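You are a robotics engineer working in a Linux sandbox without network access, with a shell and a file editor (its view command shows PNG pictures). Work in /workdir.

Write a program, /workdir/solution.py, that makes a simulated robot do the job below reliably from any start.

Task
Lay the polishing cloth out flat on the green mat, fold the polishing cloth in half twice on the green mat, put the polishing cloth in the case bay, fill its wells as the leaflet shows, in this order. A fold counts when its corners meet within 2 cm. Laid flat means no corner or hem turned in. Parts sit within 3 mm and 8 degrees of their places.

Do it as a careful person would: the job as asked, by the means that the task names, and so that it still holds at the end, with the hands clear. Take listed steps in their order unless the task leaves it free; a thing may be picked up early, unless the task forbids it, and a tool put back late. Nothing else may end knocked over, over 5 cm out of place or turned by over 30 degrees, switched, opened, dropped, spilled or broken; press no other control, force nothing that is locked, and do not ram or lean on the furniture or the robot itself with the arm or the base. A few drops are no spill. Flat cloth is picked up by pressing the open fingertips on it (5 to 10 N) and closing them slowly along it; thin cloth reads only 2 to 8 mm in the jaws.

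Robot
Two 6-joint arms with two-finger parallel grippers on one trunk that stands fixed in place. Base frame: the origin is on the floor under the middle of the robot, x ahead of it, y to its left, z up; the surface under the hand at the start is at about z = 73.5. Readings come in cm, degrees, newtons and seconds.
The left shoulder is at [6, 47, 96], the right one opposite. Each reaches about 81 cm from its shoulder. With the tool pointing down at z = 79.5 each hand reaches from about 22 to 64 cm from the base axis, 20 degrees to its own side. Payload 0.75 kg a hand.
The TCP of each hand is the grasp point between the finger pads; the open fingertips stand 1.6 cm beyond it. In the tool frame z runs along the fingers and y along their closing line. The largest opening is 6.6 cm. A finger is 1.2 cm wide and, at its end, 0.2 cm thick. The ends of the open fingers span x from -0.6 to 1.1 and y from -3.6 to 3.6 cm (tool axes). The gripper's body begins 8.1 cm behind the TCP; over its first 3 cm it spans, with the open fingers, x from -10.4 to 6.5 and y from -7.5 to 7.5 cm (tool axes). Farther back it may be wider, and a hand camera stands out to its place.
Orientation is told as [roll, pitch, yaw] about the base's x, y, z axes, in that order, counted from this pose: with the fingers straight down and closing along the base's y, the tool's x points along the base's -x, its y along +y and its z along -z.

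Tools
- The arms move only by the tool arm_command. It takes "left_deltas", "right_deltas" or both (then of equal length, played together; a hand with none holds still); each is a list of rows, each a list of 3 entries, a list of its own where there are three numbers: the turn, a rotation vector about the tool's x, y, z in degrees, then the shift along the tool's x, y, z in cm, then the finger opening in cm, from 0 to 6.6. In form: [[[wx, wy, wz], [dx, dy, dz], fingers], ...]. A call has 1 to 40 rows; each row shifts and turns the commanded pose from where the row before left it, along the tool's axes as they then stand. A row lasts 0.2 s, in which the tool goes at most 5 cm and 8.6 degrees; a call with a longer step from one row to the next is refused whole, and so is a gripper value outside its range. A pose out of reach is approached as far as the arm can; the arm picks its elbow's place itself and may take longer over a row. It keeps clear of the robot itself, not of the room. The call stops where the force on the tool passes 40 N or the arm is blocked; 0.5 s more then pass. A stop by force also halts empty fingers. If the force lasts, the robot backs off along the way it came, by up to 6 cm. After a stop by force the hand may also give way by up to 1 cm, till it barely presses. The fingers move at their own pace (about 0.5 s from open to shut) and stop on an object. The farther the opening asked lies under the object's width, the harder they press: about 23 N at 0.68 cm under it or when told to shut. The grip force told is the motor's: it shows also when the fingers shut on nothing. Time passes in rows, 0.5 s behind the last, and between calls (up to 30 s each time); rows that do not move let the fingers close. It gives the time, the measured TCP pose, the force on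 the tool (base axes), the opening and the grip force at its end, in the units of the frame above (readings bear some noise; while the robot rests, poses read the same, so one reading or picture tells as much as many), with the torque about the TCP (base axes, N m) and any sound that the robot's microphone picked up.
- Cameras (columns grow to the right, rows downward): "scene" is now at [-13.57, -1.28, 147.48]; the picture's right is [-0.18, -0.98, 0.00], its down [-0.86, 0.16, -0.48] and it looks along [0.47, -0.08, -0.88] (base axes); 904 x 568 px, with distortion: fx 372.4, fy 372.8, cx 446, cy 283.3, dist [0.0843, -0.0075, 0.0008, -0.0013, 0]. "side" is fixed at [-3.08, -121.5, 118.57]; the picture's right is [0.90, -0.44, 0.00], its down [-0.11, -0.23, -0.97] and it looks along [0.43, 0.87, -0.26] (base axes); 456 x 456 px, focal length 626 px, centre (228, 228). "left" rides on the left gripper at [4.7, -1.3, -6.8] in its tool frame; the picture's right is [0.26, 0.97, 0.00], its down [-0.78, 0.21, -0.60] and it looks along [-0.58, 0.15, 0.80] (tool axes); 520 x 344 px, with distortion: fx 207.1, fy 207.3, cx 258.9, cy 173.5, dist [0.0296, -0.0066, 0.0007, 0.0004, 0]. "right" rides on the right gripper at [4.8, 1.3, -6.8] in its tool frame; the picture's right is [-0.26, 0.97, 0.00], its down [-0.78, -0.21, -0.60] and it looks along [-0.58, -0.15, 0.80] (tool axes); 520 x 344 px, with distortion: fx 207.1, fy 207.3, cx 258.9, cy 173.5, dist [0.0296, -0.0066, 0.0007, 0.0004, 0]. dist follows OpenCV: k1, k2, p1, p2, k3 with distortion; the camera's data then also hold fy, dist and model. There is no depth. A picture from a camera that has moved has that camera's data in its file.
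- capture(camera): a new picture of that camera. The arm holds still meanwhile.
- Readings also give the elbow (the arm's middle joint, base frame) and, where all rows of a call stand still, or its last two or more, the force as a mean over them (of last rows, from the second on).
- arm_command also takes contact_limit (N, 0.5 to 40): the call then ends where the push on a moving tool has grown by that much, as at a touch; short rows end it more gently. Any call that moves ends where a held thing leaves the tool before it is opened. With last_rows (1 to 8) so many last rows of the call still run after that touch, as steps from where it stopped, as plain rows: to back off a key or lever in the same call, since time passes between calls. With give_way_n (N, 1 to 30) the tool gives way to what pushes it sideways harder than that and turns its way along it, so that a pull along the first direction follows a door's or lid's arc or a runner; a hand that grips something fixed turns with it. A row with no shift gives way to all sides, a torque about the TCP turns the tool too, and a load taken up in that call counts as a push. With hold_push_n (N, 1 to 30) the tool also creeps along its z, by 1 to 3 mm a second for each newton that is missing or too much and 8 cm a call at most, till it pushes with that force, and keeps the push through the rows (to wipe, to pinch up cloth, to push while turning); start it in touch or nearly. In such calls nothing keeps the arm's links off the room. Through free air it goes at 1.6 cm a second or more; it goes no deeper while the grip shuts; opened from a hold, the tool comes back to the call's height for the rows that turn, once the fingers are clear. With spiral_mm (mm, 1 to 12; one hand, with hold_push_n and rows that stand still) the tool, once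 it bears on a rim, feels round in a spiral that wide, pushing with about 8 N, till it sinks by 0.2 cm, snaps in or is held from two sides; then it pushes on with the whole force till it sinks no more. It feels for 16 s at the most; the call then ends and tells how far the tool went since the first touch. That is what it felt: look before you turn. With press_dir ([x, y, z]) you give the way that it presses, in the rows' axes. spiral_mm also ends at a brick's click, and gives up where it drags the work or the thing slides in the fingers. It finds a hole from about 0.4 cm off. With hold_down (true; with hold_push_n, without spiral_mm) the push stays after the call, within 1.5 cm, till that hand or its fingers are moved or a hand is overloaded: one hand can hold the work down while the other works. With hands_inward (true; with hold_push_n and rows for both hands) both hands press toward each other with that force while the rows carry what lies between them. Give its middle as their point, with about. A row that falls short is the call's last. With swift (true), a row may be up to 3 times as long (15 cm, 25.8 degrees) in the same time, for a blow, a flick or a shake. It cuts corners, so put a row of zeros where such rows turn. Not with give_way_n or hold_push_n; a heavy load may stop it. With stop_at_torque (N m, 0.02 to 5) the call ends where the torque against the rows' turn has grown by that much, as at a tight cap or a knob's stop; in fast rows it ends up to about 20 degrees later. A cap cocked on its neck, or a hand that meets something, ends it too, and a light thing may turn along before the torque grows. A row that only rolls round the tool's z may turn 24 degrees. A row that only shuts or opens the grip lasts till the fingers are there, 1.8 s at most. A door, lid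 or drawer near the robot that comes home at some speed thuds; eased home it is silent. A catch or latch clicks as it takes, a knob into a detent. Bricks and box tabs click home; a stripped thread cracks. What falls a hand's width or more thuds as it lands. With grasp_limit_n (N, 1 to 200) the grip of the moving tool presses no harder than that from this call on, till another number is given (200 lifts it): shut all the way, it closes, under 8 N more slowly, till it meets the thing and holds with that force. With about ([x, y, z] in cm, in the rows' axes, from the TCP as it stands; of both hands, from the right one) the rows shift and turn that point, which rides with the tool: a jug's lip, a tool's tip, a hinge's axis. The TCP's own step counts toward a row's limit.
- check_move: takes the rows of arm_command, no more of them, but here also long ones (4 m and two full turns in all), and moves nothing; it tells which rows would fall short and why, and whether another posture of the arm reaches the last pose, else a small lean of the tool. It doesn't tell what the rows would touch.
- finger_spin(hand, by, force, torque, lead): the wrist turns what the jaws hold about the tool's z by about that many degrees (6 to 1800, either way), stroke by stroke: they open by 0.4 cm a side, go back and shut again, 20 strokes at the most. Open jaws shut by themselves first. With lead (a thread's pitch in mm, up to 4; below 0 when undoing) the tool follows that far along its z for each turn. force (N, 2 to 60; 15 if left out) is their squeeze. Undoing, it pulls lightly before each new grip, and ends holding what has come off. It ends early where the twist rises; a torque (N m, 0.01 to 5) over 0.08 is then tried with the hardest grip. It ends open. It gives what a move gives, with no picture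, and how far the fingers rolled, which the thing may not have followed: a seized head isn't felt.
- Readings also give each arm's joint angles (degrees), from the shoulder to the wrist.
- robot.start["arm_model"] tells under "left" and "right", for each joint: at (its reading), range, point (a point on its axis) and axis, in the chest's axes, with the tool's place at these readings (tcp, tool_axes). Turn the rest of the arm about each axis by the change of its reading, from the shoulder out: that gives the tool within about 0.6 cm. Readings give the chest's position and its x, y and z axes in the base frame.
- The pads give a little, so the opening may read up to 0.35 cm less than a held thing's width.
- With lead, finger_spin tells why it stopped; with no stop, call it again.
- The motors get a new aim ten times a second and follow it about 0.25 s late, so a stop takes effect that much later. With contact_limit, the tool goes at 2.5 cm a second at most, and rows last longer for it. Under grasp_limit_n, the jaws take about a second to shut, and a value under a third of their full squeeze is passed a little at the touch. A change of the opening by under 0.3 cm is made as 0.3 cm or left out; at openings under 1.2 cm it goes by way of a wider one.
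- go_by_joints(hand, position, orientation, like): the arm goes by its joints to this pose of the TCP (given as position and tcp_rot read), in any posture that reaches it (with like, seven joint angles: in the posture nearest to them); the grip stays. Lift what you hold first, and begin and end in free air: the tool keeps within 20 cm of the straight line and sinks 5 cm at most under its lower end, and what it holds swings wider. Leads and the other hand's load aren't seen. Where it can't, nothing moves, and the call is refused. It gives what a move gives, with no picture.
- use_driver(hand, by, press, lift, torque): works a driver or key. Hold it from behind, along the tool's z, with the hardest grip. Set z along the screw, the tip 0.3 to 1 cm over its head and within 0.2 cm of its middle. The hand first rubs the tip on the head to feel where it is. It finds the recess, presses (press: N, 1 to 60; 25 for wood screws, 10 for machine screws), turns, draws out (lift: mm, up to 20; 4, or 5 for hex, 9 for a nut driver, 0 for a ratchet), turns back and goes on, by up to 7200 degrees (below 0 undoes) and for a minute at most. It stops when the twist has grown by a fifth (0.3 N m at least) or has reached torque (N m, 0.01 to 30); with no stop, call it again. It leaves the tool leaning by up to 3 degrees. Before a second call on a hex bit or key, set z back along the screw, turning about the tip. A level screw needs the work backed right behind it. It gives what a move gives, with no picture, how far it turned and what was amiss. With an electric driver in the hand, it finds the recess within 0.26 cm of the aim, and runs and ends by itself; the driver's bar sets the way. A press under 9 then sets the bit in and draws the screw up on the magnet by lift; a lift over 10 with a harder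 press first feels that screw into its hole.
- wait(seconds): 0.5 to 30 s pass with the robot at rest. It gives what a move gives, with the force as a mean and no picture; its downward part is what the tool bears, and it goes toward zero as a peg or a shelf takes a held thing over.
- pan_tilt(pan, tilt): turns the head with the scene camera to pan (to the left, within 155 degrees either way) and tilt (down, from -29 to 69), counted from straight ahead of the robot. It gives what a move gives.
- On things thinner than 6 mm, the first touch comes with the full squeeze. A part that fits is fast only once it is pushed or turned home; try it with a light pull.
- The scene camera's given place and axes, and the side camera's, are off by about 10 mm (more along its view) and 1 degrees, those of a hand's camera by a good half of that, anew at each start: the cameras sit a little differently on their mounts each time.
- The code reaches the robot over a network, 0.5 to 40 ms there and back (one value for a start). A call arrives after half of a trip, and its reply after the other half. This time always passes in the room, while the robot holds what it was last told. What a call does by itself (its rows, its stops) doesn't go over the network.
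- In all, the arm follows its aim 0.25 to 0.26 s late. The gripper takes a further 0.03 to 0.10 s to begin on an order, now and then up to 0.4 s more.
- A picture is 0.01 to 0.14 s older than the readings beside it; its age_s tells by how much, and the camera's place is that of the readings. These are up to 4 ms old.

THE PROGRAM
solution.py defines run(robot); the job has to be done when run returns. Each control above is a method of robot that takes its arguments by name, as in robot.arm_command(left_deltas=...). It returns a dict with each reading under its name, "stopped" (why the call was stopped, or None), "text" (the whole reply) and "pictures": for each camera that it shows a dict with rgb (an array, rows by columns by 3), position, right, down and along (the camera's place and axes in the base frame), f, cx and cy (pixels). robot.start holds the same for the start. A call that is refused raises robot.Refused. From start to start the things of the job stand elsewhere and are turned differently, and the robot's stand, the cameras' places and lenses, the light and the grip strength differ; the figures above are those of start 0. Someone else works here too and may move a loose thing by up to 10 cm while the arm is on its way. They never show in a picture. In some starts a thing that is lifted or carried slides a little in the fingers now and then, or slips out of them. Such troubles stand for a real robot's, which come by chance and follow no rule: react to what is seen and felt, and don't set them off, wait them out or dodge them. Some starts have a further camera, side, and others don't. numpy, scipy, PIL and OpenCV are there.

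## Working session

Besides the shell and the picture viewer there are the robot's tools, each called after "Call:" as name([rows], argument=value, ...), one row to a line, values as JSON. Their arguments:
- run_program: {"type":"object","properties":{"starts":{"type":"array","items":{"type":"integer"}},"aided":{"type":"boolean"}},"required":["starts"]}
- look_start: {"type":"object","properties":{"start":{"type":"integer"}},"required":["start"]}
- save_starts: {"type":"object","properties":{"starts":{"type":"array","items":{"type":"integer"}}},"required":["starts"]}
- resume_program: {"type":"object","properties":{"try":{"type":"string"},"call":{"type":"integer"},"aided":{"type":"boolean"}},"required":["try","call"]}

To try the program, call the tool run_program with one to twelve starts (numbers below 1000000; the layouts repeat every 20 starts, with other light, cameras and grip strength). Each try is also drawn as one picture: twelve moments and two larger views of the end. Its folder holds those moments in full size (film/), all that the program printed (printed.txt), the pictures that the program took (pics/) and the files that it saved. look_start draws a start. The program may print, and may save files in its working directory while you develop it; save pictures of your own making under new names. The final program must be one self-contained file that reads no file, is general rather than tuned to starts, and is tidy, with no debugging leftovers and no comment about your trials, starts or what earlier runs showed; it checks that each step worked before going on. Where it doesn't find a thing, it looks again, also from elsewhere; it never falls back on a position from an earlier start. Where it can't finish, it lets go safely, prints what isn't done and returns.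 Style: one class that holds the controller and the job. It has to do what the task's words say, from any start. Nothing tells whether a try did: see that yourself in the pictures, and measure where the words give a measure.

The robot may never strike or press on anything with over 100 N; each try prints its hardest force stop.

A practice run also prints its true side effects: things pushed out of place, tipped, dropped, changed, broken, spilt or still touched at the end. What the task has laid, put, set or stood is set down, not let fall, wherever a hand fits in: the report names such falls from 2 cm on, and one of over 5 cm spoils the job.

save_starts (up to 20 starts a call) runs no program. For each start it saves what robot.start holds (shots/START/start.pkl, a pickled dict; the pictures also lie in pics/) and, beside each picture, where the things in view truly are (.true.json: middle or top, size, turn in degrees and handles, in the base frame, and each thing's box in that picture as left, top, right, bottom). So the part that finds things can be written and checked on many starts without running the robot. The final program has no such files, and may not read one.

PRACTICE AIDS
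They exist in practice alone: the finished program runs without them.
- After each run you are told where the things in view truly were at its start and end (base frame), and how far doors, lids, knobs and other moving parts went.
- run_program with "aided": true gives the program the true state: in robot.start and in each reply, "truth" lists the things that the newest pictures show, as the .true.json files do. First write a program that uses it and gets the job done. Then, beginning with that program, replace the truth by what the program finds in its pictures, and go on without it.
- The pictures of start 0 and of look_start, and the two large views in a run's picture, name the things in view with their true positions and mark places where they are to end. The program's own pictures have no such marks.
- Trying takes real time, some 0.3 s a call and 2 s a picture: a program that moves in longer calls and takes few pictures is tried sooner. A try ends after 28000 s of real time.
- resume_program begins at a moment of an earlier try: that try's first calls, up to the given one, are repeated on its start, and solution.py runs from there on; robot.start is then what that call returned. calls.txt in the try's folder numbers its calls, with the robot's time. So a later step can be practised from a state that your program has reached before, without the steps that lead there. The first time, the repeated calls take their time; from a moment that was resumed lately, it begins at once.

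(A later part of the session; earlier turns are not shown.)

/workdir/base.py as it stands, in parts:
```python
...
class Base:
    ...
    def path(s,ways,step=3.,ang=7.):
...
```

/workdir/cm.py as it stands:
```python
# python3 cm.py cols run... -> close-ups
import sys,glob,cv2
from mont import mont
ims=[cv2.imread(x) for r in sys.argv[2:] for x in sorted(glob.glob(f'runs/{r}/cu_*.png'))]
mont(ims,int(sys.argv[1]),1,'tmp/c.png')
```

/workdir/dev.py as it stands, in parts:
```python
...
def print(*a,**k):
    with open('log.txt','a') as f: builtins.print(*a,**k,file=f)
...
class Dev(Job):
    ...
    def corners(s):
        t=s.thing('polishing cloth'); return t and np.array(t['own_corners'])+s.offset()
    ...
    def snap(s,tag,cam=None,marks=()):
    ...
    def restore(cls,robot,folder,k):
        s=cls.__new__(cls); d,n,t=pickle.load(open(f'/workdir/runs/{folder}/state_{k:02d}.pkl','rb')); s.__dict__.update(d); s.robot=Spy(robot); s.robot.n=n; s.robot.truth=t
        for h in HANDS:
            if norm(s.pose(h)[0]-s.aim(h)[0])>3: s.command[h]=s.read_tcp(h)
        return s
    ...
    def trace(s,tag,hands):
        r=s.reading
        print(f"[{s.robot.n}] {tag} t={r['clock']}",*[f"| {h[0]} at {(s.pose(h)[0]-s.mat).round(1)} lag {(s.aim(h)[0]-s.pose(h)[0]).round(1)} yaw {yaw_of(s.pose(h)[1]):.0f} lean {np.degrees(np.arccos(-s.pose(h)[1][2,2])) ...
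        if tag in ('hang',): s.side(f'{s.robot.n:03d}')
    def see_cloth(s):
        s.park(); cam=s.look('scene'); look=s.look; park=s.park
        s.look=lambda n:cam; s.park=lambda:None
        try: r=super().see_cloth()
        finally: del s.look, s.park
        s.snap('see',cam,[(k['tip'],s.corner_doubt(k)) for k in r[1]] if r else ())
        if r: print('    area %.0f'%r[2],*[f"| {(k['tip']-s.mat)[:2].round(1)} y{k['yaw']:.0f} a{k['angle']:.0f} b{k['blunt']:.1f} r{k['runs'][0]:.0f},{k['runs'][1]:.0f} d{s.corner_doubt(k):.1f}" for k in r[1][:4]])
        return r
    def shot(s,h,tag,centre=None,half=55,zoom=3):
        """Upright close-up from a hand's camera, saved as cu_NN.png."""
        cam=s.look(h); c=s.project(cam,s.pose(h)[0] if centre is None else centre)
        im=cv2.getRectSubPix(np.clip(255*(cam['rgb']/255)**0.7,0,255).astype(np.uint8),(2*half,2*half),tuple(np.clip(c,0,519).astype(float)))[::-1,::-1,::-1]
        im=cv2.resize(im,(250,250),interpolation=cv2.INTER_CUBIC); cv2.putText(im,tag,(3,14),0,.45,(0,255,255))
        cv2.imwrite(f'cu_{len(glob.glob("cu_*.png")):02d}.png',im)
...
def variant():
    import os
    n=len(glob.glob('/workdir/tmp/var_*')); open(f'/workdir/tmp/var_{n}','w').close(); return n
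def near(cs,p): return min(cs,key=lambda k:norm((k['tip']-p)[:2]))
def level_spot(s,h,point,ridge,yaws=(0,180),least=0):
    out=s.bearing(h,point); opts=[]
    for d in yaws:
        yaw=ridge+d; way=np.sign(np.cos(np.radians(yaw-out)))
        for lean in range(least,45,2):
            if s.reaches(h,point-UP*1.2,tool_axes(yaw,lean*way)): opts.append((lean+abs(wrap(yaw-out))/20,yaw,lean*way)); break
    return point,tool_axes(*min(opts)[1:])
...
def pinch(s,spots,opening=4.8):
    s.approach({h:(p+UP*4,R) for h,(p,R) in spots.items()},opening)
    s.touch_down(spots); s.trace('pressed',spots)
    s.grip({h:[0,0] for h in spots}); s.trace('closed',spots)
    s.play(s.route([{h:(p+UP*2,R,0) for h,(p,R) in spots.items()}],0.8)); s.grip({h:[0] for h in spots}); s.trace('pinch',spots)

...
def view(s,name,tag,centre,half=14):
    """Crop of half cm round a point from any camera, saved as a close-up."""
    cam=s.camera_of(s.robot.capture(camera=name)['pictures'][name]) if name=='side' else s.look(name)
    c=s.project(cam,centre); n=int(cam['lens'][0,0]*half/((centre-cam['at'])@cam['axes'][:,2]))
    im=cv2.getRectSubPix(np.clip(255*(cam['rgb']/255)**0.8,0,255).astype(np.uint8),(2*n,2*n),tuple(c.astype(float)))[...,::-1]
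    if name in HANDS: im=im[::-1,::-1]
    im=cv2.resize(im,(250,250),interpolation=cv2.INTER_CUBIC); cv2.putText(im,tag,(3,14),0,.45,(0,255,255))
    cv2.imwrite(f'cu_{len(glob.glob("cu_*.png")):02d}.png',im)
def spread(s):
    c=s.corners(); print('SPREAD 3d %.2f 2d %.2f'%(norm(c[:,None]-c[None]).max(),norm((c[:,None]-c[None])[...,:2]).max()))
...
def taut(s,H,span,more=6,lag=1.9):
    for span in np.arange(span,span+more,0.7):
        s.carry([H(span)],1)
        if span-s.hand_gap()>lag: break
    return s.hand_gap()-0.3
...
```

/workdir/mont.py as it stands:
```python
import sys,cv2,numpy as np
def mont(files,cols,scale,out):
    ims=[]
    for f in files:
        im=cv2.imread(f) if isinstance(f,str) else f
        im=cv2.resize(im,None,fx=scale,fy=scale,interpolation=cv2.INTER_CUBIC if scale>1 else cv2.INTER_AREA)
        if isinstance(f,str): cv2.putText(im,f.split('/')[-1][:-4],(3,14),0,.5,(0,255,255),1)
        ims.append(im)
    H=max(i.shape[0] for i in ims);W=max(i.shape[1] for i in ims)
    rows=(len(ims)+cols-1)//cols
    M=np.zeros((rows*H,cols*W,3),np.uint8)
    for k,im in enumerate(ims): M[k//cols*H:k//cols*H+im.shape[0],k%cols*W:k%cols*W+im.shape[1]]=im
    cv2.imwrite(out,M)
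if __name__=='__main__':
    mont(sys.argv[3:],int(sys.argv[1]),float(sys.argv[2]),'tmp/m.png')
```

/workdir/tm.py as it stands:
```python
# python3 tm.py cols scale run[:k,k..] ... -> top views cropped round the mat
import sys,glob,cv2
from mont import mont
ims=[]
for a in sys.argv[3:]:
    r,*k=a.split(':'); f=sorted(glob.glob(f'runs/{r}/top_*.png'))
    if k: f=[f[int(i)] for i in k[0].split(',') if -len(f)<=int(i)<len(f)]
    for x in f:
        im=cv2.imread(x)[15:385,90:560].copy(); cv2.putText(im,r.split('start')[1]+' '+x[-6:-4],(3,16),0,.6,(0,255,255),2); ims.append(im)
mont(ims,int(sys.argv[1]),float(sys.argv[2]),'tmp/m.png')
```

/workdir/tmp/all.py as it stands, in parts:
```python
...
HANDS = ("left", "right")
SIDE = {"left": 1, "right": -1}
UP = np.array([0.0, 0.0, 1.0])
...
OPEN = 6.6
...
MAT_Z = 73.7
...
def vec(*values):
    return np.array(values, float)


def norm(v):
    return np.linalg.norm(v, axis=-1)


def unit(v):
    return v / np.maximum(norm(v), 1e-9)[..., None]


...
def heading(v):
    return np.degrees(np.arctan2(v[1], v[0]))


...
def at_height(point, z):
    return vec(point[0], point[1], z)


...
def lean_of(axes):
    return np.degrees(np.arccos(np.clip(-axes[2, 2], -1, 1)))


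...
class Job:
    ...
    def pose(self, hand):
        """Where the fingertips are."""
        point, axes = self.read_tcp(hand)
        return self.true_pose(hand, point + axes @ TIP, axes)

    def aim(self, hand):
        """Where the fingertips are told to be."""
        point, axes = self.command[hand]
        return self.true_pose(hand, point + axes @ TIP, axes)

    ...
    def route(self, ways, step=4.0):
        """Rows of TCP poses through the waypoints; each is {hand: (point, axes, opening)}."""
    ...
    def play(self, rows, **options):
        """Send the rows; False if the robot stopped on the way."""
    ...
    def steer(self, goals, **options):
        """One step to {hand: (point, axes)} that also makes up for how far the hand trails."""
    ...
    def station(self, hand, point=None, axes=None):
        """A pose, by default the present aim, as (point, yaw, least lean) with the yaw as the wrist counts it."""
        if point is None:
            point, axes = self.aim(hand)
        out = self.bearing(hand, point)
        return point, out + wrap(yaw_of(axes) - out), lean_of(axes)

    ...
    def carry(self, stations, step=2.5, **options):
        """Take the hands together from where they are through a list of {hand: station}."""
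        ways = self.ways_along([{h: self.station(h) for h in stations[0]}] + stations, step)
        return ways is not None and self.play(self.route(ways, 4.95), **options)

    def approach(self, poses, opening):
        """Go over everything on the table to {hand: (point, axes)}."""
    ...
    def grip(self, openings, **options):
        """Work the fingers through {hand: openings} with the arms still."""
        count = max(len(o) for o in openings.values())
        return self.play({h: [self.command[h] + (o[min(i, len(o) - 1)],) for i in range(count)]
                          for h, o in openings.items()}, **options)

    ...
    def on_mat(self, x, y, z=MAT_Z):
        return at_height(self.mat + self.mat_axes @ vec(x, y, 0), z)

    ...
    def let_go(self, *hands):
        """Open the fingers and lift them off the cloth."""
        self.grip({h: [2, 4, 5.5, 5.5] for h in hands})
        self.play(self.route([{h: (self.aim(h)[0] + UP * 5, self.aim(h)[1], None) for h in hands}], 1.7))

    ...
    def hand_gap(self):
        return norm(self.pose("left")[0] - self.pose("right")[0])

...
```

```bash
cd /workdir; cat > vv.sh <<'E'
# vv.sh n topidx cols : logs and pictures of the last n runs
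R=$(ls runs | tail -$1); for r in $R; do echo == $r; cut -c1-${4:-200} runs/$r/log.txt | grep -v '^    area' | tail -n +2; done
python3 tm.py 5 0.64 $(for r in $R; do echo $r:$2; done); python3 cm.py ${3:-6} $R; python3 -c "
import cv2,numpy as np
a=cv2.imread('tmp/c.png');b=cv2.imread('tmp/m.png');w=max(a.shape[1],b.shape[1])
cv2.imwrite('tmp/m.png',np.vstack([np.pad(x,((0,0),(0,w-x.shape[1]),(0,0))) for x in (b,a)]))"
E
sh vv.sh 2 0,1,2,3,4
```

```text
== 038_start0
[164] pressed t=221.6 | r at [-10.3  -1.3   0.6] lag [-1.   0.1 -1.2] yaw -178 lean 20 F [-6.4, -11.5, 9.0] op 4.94 gf 0.0
[165] closed t=227.4 | r at [-10.2  -1.    0.6] lag [-1.1 -0.3 -1.2] yaw -178 lean 21 F [1.9, 5.4, 6.1] op 0.1 gf 1.7
[167] pinch t=229.4 | r at [-9.7 -2.4  1.2] lag [-0.7  0.8  1.1] yaw -178 lean 20 F [-3.2, -5.4, -3.3] op 0.03 gf 0.1
[174] drag t=234.4 | r at [-15.9  -1.8   3.3] lag [-1.1  0.7  1. ] yaw -178 lean 20 F [6.8, 16.9, -5.5] op 0.03 gf 0.1
[175] SNAP 12 dragged t=234.4 [[2.9, 13.8, 0.5], [4.1, -15.4, 0.1], [4.2, -15.9, 0.8], [2.5, 13.2, 1.1]] top 74.8 open 0.51
hem spot [-3.33 -1.35  0.3 ] 14.0
[186] pressed t=245.9 | l at [-3.3 -1.7  0.3] lag [-0.9 -0.4 -1.1] yaw 2 lean 14 F [-10.6, 11.6, 10.0] op 6.59 gf 0.4
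[189] up t=249.8 | l at [-3.1 -0.6  2. ] lag [-0.2 -0.7  1.3] yaw 3 lean 13 F [1.6, -2.4, -5.5] op 0.98 gf 22.5 | r at [-16.   -1.8   3.5] lag [-1.1  0.7  0.8] yaw -178 lean 20 F [4.0, 9.9, -3.3] op 0
[191] SNAP 13 both t=249.8 [[2.9, 13.8, 0.5], [4.1, -15.4, 0.3], [3.8, -13.7, 0.8], [2.7, 11.6, 0.9]] top 77.3 open 0.45
gap 12.996274716029552 span 15.62976729401662
[199] SNAP 14 hung t=257.3 [[2.7, 13.6, 0.3], [1.6, -15.0, 0.3], [3.0, -0.5, 2.4], [4.0, 2.7, 4.3]] top 91.8 open 0.23
True
[204] laid t=263.3 | l at [  0.3 -12.8   1.8] lag [-1.5 -1.1 -0.5] yaw 2 lean 34 F [-3.6, 5.6, 3.2] op 0.98 gf 21.7 | r at [-16.1 -14.7   1.2] lag [-0.8  0.3  0.1] yaw -178 lean 19 F [6.0, 7.8, -5.4] 
[209] SNAP 15 see t=273.9 [[3.8, 10.6, 1.4], [-3.6, -12.8, 0.3], [4.6, 1.4, 0.1], [6.2, -0.3, 0.7]] top 77.9 open 0.28
SPREAD 3d 24.57 2d 24.54
== 039_start0
[165] pressed t=223.0 | r at [-10.2  -1.2   0.6] lag [-1.3  0.3 -1.2] yaw -177 lean 20 F [-9.6, -16.8, 9.9] op 6.19 gf 0.0
[166] closed t=228.7 | r at [-10.3  -0.7   0.6] lag [-1.2 -0.2 -1.2] yaw -177 lean 21 F [0.1, 3.2, 6.7] op 0.61 gf 4.8
[168] pinch t=231.3 | r at [-9.8 -2.2  0.9] lag [-0.6  0.6  1.4] yaw -178 lean 20 F [4.0, 8.7, -5.5] op 0.19 gf 23.1
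[175] drag t=236.9 | r at [-17.3  -1.9   5.3] lag [-1.3  0.7  1. ] yaw -178 lean 20 F [5.4, 13.1, -4.9] op 0.19 gf 22.7
[176] SNAP 12 dragged t=236.9 [[-2.8, 8.6, 0.5], [-0.2, -11.4, 0.3], [-0.6, -11.2, 0.8], [-3.4, 8.0, 1.1]] top 79.7 open 0.4
hem spot [-4.7  -1.62  0.3 ] 14.0
[187] pressed t=248.1 | l at [-4.7 -1.7  0.4] lag [-1.2 -0.8 -1.1] yaw 2 lean 14 F [-10.0, 12.4, 10.4] op 6.56 gf 0.1
[190] up t=253.0 | l at [-4.6 -0.9  3.9] lag [-0.1 -0.7  1.4] yaw 3 lean 13 F [-0.9, -0.9, -5.9] op 0.4 gf 22.9 | r at [-17.4  -1.9   5.5] lag [-1.1  0.6  0.8] yaw -178 lean 20 F [3.5, 7.5, -2.3] op 0
[192] SNAP 13 both t=253.0 [[-2.3, 7.2, 0.1], [0.2, -7.9, 0.4], [0.7, -6.1, 0.4], [-2.0, 4.3, 1.5]] top 83.3 open 0.34
gap 12.953288574244 span 12.991434142952043
[198] SNAP 14 hung t=258.6 [[-1.2, 0.8, 8.4], [-0.3, -1.0, 7.2], [1.2, -2.5, 10.0], [-1.4, 0.9, 11.5]] top 95.9 open 0.12
True
[203] laid t=264.8 | l at [ -2.6 -13.4   1.9] lag [-1.4 -0.8 -0.6] yaw 2 lean 28 F [0.1, 3.2, 4.8] op 0.42 gf 23.3 | r at [-16.1 -14.8   1.2] lag [-0.9  0.2  0.1] yaw -178 lean 19 F [5.4, 7.2, -5.7] o
[208] SNAP 15 see t=275.4 [[-1.9, -3.8, 0.7], [-0.6, -3.8, 0.1], [1.2, -6.4, 0.4], [-1.5, -5.6, 1.2]] top 77.1 open 0.27
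SPREAD 3d 4.06 2d 4.05
```

View /workdir/tmp/m.png

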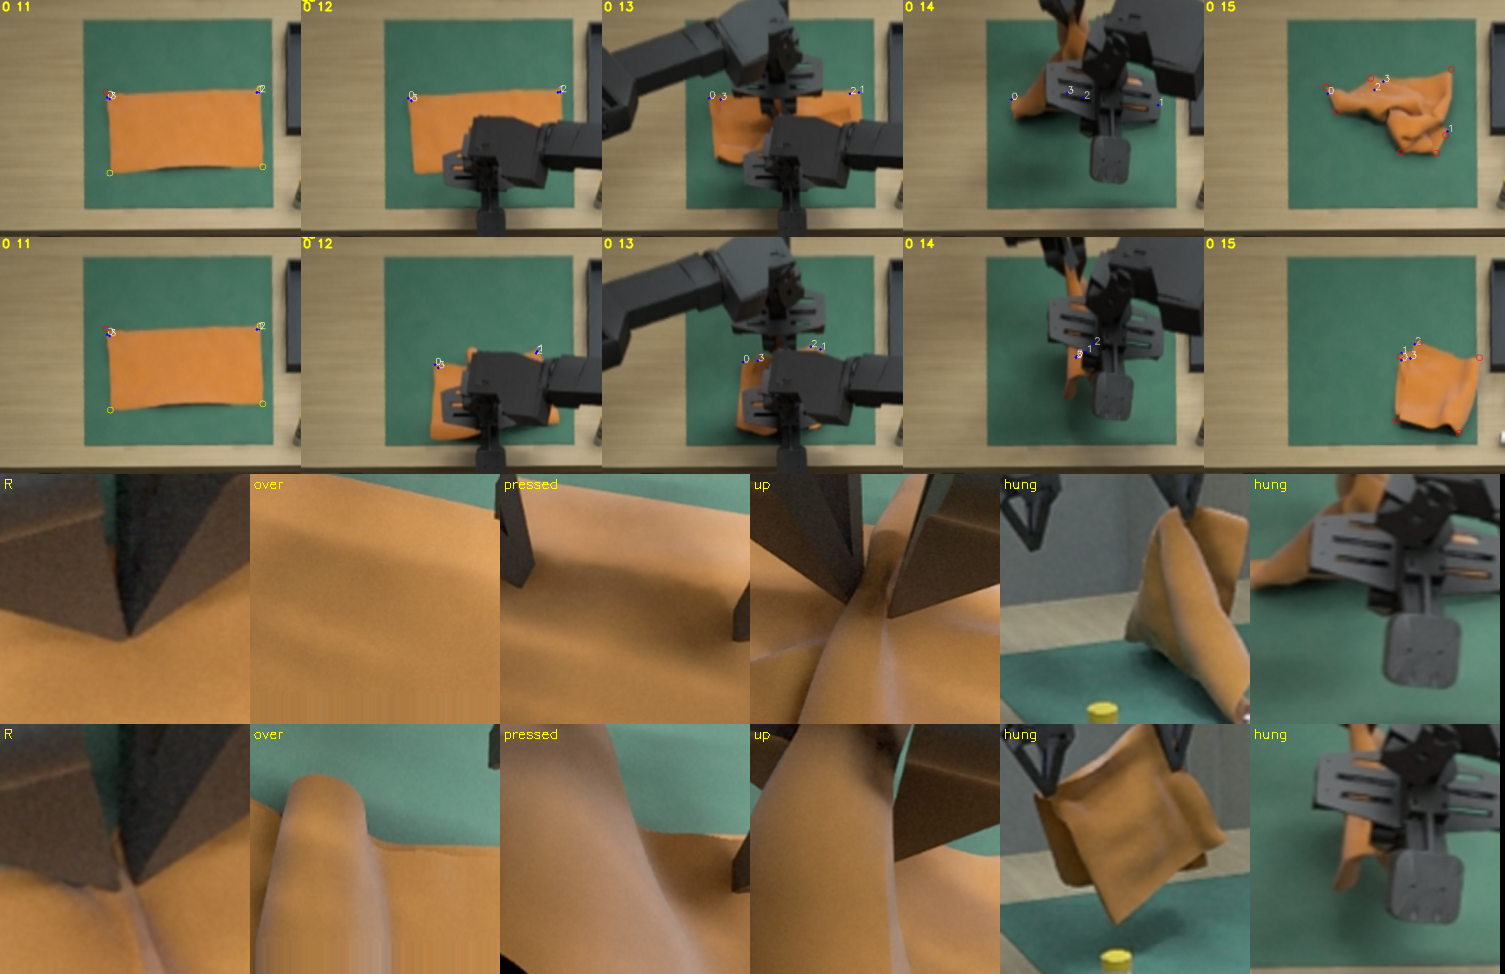

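```bash
cd /workdir; rm -f tmp/var_*; cat > solution.py <<'E'
import sys; sys.path.insert(0,'/workdir')
from dev import *
from dev import print
def run(robot):
    s=Dev.restore(robot,'023_start0',10); h='right'; v=variant()
    op,z,d,ins=((4.6,1.2,6.5,1.0),(4.6,2.5,6,0.7))[v]
    o,cs,A=s.see_cloth(); T=lambda x,y:near(cs,s.on_mat(x,y))['tip']
    a,b=T(-11,15),T(-11,-15); inward=np.cross(unit(a-b),UP); along=unit(a-b)
    e=o[norm(o-(a+b)/2).argmin()]
    p=at_height(e+inward*ins,MAT_Z+0.3)
    pinch(s,{h:level_spot(s,h,p,heading(inward),(180,),20)},op)
    R=s.aim(h)[1]; s.shot(h,'R')
    for f in np.linspace(0.2,1,5): s.steer({h:(p-inward*d*f+UP*z,R)})
    s.trace('drag',[h]); s.snap('dragged'); c=s.corners()
    mid=at_height(c.mean(0),MAT_Z+0.9); q=s.pose(h)[0]; q=mid+inward*((q-mid)@inward+12.7)
    S=level_spot(s,'left',q,heading(inward),(0,),14); print('hem spot',q-s.mat,lean_of(S[1]))
    s.approach({'left':(q+UP*12+along*10,S[1])},OPEN); s.play(s.route([{'left':(q+UP*7,S[1],None)}],3)); s.shot('left','over',q+UP*2,100)
    for dz in (4,3,2,1.2,0.6,0.2,0): s.steer({'left':(q+UP*dz,S[1])})
    s.trace('low',['left']); s.shot('left','low',half=110)
    s.grip({'left':[0,0]}); s.trace('closed',['left']); s.shot('left','closed',half=110); s.snap('both')
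    st={k:s.station(k) for k in HANDS}; g=s.hand_gap(); c=at_height(s.pose('left')[0]+s.pose('right')[0],0)/2
    H=lambda dy,z,span:{k:(at_height(c+inward*SIDE[k]*span/2+along*dy,MAT_Z+z),st[k][1],st[k][2]) for k in HANDS}
    s.carry([H(0,17,g)],1.5); span=taut(s,lambda sp:H(0,17,sp),g,4,1.6); print('gap',g,'span',span)
    s.snap('hung'); view(s,'side','hung',at_height(c,MAT_Z+11),12); view(s,'scene','hung',at_height(c,MAT_Z+11),12)
    s.carry([H(9,16.5,span)],1); s.robot.wait(seconds=1)
    print(s.carry([H(9,14.5,span),H(1,7.5,span),H(-5,3.2,span),H(-8,1.3,span)],3))
    s.trace('laid',HANDS); s.let_go(*HANDS)
    s.play(s.route([{k:(s.aim(k)[0]+vec(0,5*(SIDE[k]+1),10),s.aim(k)[1],None) for k in HANDS}],3))
    s.see_cloth(); spread(s)
E
```

```text
(no output)
```

Call:
resume_program(try="023_start0", call=154, aided=true)

```text
start 0: the program ran to its end; ended at 268 s after 53 calls; force stops 0; side effects: none; picture: runs/040_start0/film.png
truly, at the start (base frame, cm): polishing cloth middle [51.6, 38.3, 74.9], its own corners [[55.9, 45.3, 72.0], [48.5, 39.7, 73.6], [42.5, 30.1, 73.6], [62.6, 35.6, 73.6]], 27% lying open; green mat top [51.0, 6.0, 73.7], turned -90.0 degrees; case bay top [56.5, -25.0, 73.9], turned -90.0 degrees; lens spray middle [32.7, -27.9, 77.9], turned 76.0 degrees; dust blower middle [41.3, -27.2, 77.9], turned -83.0 degrees; swab tube middle [33.1, -17.2, 77.3], turned -169.0 degrees; dusting brush middle [42.0, -33.4, 77.1], turned -109.0 degrees; grease pot middle [41.3, -20.6, 75.3], turned 159.0 degrees; colour filter middle [36.6, -38.0, 75.1], turned -121.0 degrees; colour filter middle [49.2, -49.6, 75.1], turned 172.0 degrees; optics care case middle [56.5, -30.0, 74.7], turned -90.0 degrees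; narrow copper plate middle [37.0, -49.5, 74.9], turned -90.0 degrees; wide copper plate middle [37.0, -54.5, 74.9], turned -90.0 degrees; plate rest middle [37.0, -58.5, 74.1], turned 0.0 degrees; wide copper plate middle [37.0, -61.3, 74.9], turned -90.0 degrees; lower cell frame middle [47.0, -60.0, 74.1], turned -90.0 degrees
truly, at the end (base frame, cm): polishing cloth middle [35.2, 3.8, 75.5], its own corners [[35.6, 8.4, 73.8], [39.4, 6.4, 73.8], [36.2, 4.9, 73.8], [40.7, 9.5, 73.8]], 20% lying open; green mat top [51.0, 6.0, 73.7], turned -90.0 degrees; case bay top [56.5, -25.0, 73.9], turned -90.0 degrees; lens spray middle [32.7, -27.9, 77.9], turned 76.0 degrees; dust blower middle [41.3, -27.2, 77.9], turned -83.0 degrees; swab tube middle [33.1, -17.2, 77.3], turned -169.0 degrees; dusting brush middle [42.0, -33.4, 77.1], turned -109.0 degrees; grease pot middle [41.3, -20.6, 75.3], turned 159.0 degrees; colour filter middle [36.6, -38.0, 75.1], turned -121.0 degrees; colour filter middle [49.2, -49.6, 75.1], turned 172.0 degrees; narrow copper plate middle [37.0, -49.5, 74.9], turned -90.0 degrees; wide copper plate middle [37.0, -54.5, 74.9], turned -90.0 degrees; plate rest middle [37.0, -58.5, 74.1], turned 0.0 degrees; wide copper plate middle [37.0, -61.3, 74.9], turned -90.0 degrees; narrow copper plate middle [37.0, -66.7, 74.9], turned -90.0 degrees; lower cell frame middle [47.0, -60.0, 74.1], turned -90.0 degrees
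```

Call:
resume_program(try="023_start0", call=154, aided=true)

```text
start 0: the program ran to its end; ended at 268 s after 52 calls; force stops 0; side effects: none; picture: runs/041_start0/film.png
truly, at the start (base frame, cm): polishing cloth middle [51.6, 38.3, 74.9], its own corners [[55.9, 45.3, 72.0], [48.5, 39.7, 73.6], [42.5, 30.1, 73.6], [62.6, 35.6, 73.6]], 27% lying open; green mat top [51.0, 6.0, 73.7], turned -90.0 degrees; case bay top [56.5, -25.0, 73.9], turned -90.0 degrees; lens spray middle [32.7, -27.9, 77.9], turned 76.0 degrees; dust blower middle [41.3, -27.2, 77.9], turned -83.0 degrees; swab tube middle [33.1, -17.2, 77.3], turned -169.0 degrees; dusting brush middle [42.0, -33.4, 77.1], turned -109.0 degrees; grease pot middle [41.3, -20.6, 75.3], turned 159.0 degrees; colour filter middle [36.6, -38.0, 75.1], turned -121.0 degrees; colour filter middle [49.2, -49.6, 75.1], turned 172.0 degrees; optics care case middle [56.5, -30.0, 74.7], turned -90.0 degrees; narrow copper plate middle [37.0, -49.5, 74.9], turned -90.0 degrees; wide copper plate middle [37.0, -54.5, 74.9], turned -90.0 degrees; plate rest middle [37.0, -58.5, 74.1], turned 0.0 degrees; wide copper plate middle [37.0, -61.3, 74.9], turned -90.0 degrees; lower cell frame middle [47.0, -60.0, 74.1], turned -90.0 degrees
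truly, at the end (base frame, cm): polishing cloth middle [35.8, 3.8, 75.1], its own corners [[40.0, 7.9, 73.8], [39.4, 7.0, 73.8], [36.0, 7.5, 73.9], [42.0, 11.1, 75.0]], 24% lying open; green mat top [51.0, 6.0, 73.7], turned -90.0 degrees; case bay top [56.5, -25.0, 73.9], turned -90.0 degrees; lens spray middle [32.7, -27.9, 77.9], turned 76.0 degrees; dust blower middle [41.3, -27.2, 77.9], turned -83.0 degrees; swab tube middle [33.1, -17.2, 77.3], turned -169.0 degrees; dusting brush middle [42.0, -33.4, 77.1], turned -109.0 degrees; grease pot middle [41.3, -20.6, 75.3], turned 159.0 degrees; colour filter middle [36.6, -38.0, 75.1], turned -121.0 degrees; colour filter middle [49.2, -49.6, 75.1], turned 172.0 degrees; narrow copper plate middle [37.0, -49.5, 74.9], turned -90.0 degrees; wide copper plate middle [37.0, -54.5, 74.9], turned -90.0 degrees; plate rest middle [37.0, -58.5, 74.1], turned 0.0 degrees; wide copper plate middle [37.0, -61.3, 74.9], turned -90.0 degrees; narrow copper plate middle [37.0, -66.7, 74.9], turned -90.0 degrees; lower cell frame middle [47.0, -60.0, 74.1], turned -90.0 degrees
```

```bash
cd /workdir; sh vv.sh 2 1,2,3,4
```

```text
== 040_start0
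[165] pressed t=222.4 | r at [-9.5 -1.2  0.7] lag [-1.5  0.2 -1.5] yaw -178 lean 22 F [-9.9, -16.7, 11.4] op 4.5 gf 0.1
[166] closed t=224.4 | r at [-9.5 -0.8  0.7] lag [-1.4 -0.3 -1.5] yaw -177 lean 23 F [-6.4, -12.8, 8.4] op 0.32 gf 22.5
[168] pinch t=226.6 | r at [-8.9 -2.1  1.4] lag [-0.7  0.6  1. ] yaw -178 lean 22 F [-4.5, -6.0, -2.8] op 0.19 gf 20.4
[174] drag t=230.7 | r at [-16.1  -1.7   1.6] lag [-1.3  0.7  1. ] yaw -178 lean 22 F [6.4, 16.2, -5.7] op 0.19 gf 19.7
[175] SNAP 12 dragged t=230.7 [[-1.3, 9.6, 0.7], [0.5, -12.1, 0.2], [0.3, -12.5, 0.8], [-2.3, 8.7, 1.0]] top 78.2 open 0.42
hem spot [-3.39 -1.68  0.9 ] 14.0
[185] low t=241.4 | l at [-3.3 -1.7  0.8] lag [-0.9 -0.3 -0.6] yaw 2 lean 14 F [-3.7, 5.0, 2.4] op 6.56 gf 0.2
[187] closed t=243.4 | l at [-3.4 -1.4  0.6] lag [-0.8 -0.5 -0.3] yaw 3 lean 14 F [-11.7, 12.5, 3.4] op 0.0 gf 18.2
[189] SNAP 13 both t=243.4 [[-0.9, 8.2, 0.6], [0.4, -12.0, 0.2], [0.2, -12.2, 0.8], [-2.1, 7.8, 1.0]] top 78.1 open 0.42
gap 12.806753104026955 span 15.377928230838608
[197] SNAP 14 hung t=251.2 [[-11.1, 3.5, 0.1], [-9.4, -7.4, 0.1], [-13.1, -10.0, 0.1], [-9.5, 0.4, 0.1]] top 90.4 open 0.15
True
[202] laid t=258.3 | l at [-0.6 -8.6  1.8] lag [-1.2 -0.7 -0.5] yaw 3 lean 21 F [-1.2, 1.7, 4.9] op 0.0 gf 17.9 | r at [-16.4  -9.8   1.3] lag [-0.8  0.   0. ] yaw -177 lean 21 F [5.5, 9.2, -4.9] op 0
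[207] SNAP 15 see t=268.1 [[-15.4, 2.4, 0.1], [-11.6, 0.4, 0.1], [-14.8, -1.1, 0.1], [-10.3, 3.5, 0.1]] top 78.2 open 0.2
SPREAD 3d 6.44 2d 6.44
== 041_start0
[164] pressed t=221.8 | r at [-9.6 -1.5  0.6] lag [-1.2  0.3 -1.2] yaw -178 lean 20 F [-8.1, -16.2, 10.9] op 4.51 gf 0.0
[165] closed t=223.8 | r at [-9.4 -1.   0.7] lag [-1.4 -0.1 -1.2] yaw -178 lean 21 F [-2.9, -5.8, 5.5] op 0.19 gf 20.8
[167] pinch t=225.9 | r at [-9.4 -2.2  1. ] lag [-0.5  0.7  1.3] yaw -178 lean 20 F [-1.6, -2.5, -4.6] op 0.19 gf 20.7
[173] drag t=230.1 | r at [-15.8  -1.8   2.8] lag [-1.3  0.7  1. ] yaw -178 lean 20 F [7.0, 16.1, -5.5] op 0.19 gf 20.6
[174] SNAP 12 dragged t=230.1 [[-1.2, 9.8, 0.7], [0.4, -12.4, 0.3], [0.2, -12.7, 0.9], [-2.2, 9.0, 1.0]] top 78.3 open 0.42
hem spot [-3.06 -1.67  0.9 ] 14.0
[184] low t=240.7 | l at [-3.  -1.8  1. ] lag [-0.9 -0.4 -0.6] yaw 2 lean 14 F [-6.1, 6.2, 3.0] op 6.56 gf 0.0
[186] closed t=242.5 | l at [-3.  -1.9  0.7] lag [-1.  -0.4 -0.3] yaw 2 lean 14 F [4.9, -6.1, 0.8] op 0.0 gf 17.4
[188] SNAP 13 both t=242.5 [[-0.6, 7.4, 0.6], [0.3, -12.3, 0.3], [0.1, -12.7, 0.9], [-1.6, 7.7, 1.2]] top 78.2 open 0.41
gap 13.090535326793486 span 15.902816742373396
[196] SNAP 14 hung t=250.3 [[-8.4, 2.7, 0.1], [-8.3, -5.0, 0.1], [-15.3, -9.4, 0.1], [-9.5, 1.8, 0.3]] top 90.4 open 0.14
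True
[201] laid t=257.1 | l at [ 0.2 -8.8  2. ] lag [-1.4 -0.8 -0.7] yaw 2 lean 24 F [-0.2, 1.2, 3.0] op 0.0 gf 17.2 | r at [-16.4 -10.3   1. ] lag [-0.7  0.2  0.3] yaw -178 lean 19 F [5.2, 9.2, -4.9] op 0
[206] SNAP 15 see t=267.6 [[-11.0, 1.9, 0.1], [-11.6, 1.0, 0.1], [-15.0, 1.5, 0.2], [-9.0, 5.1, 1.3]] top 77.9 open 0.24
SPREAD 3d 7.08 2d 7.00
```

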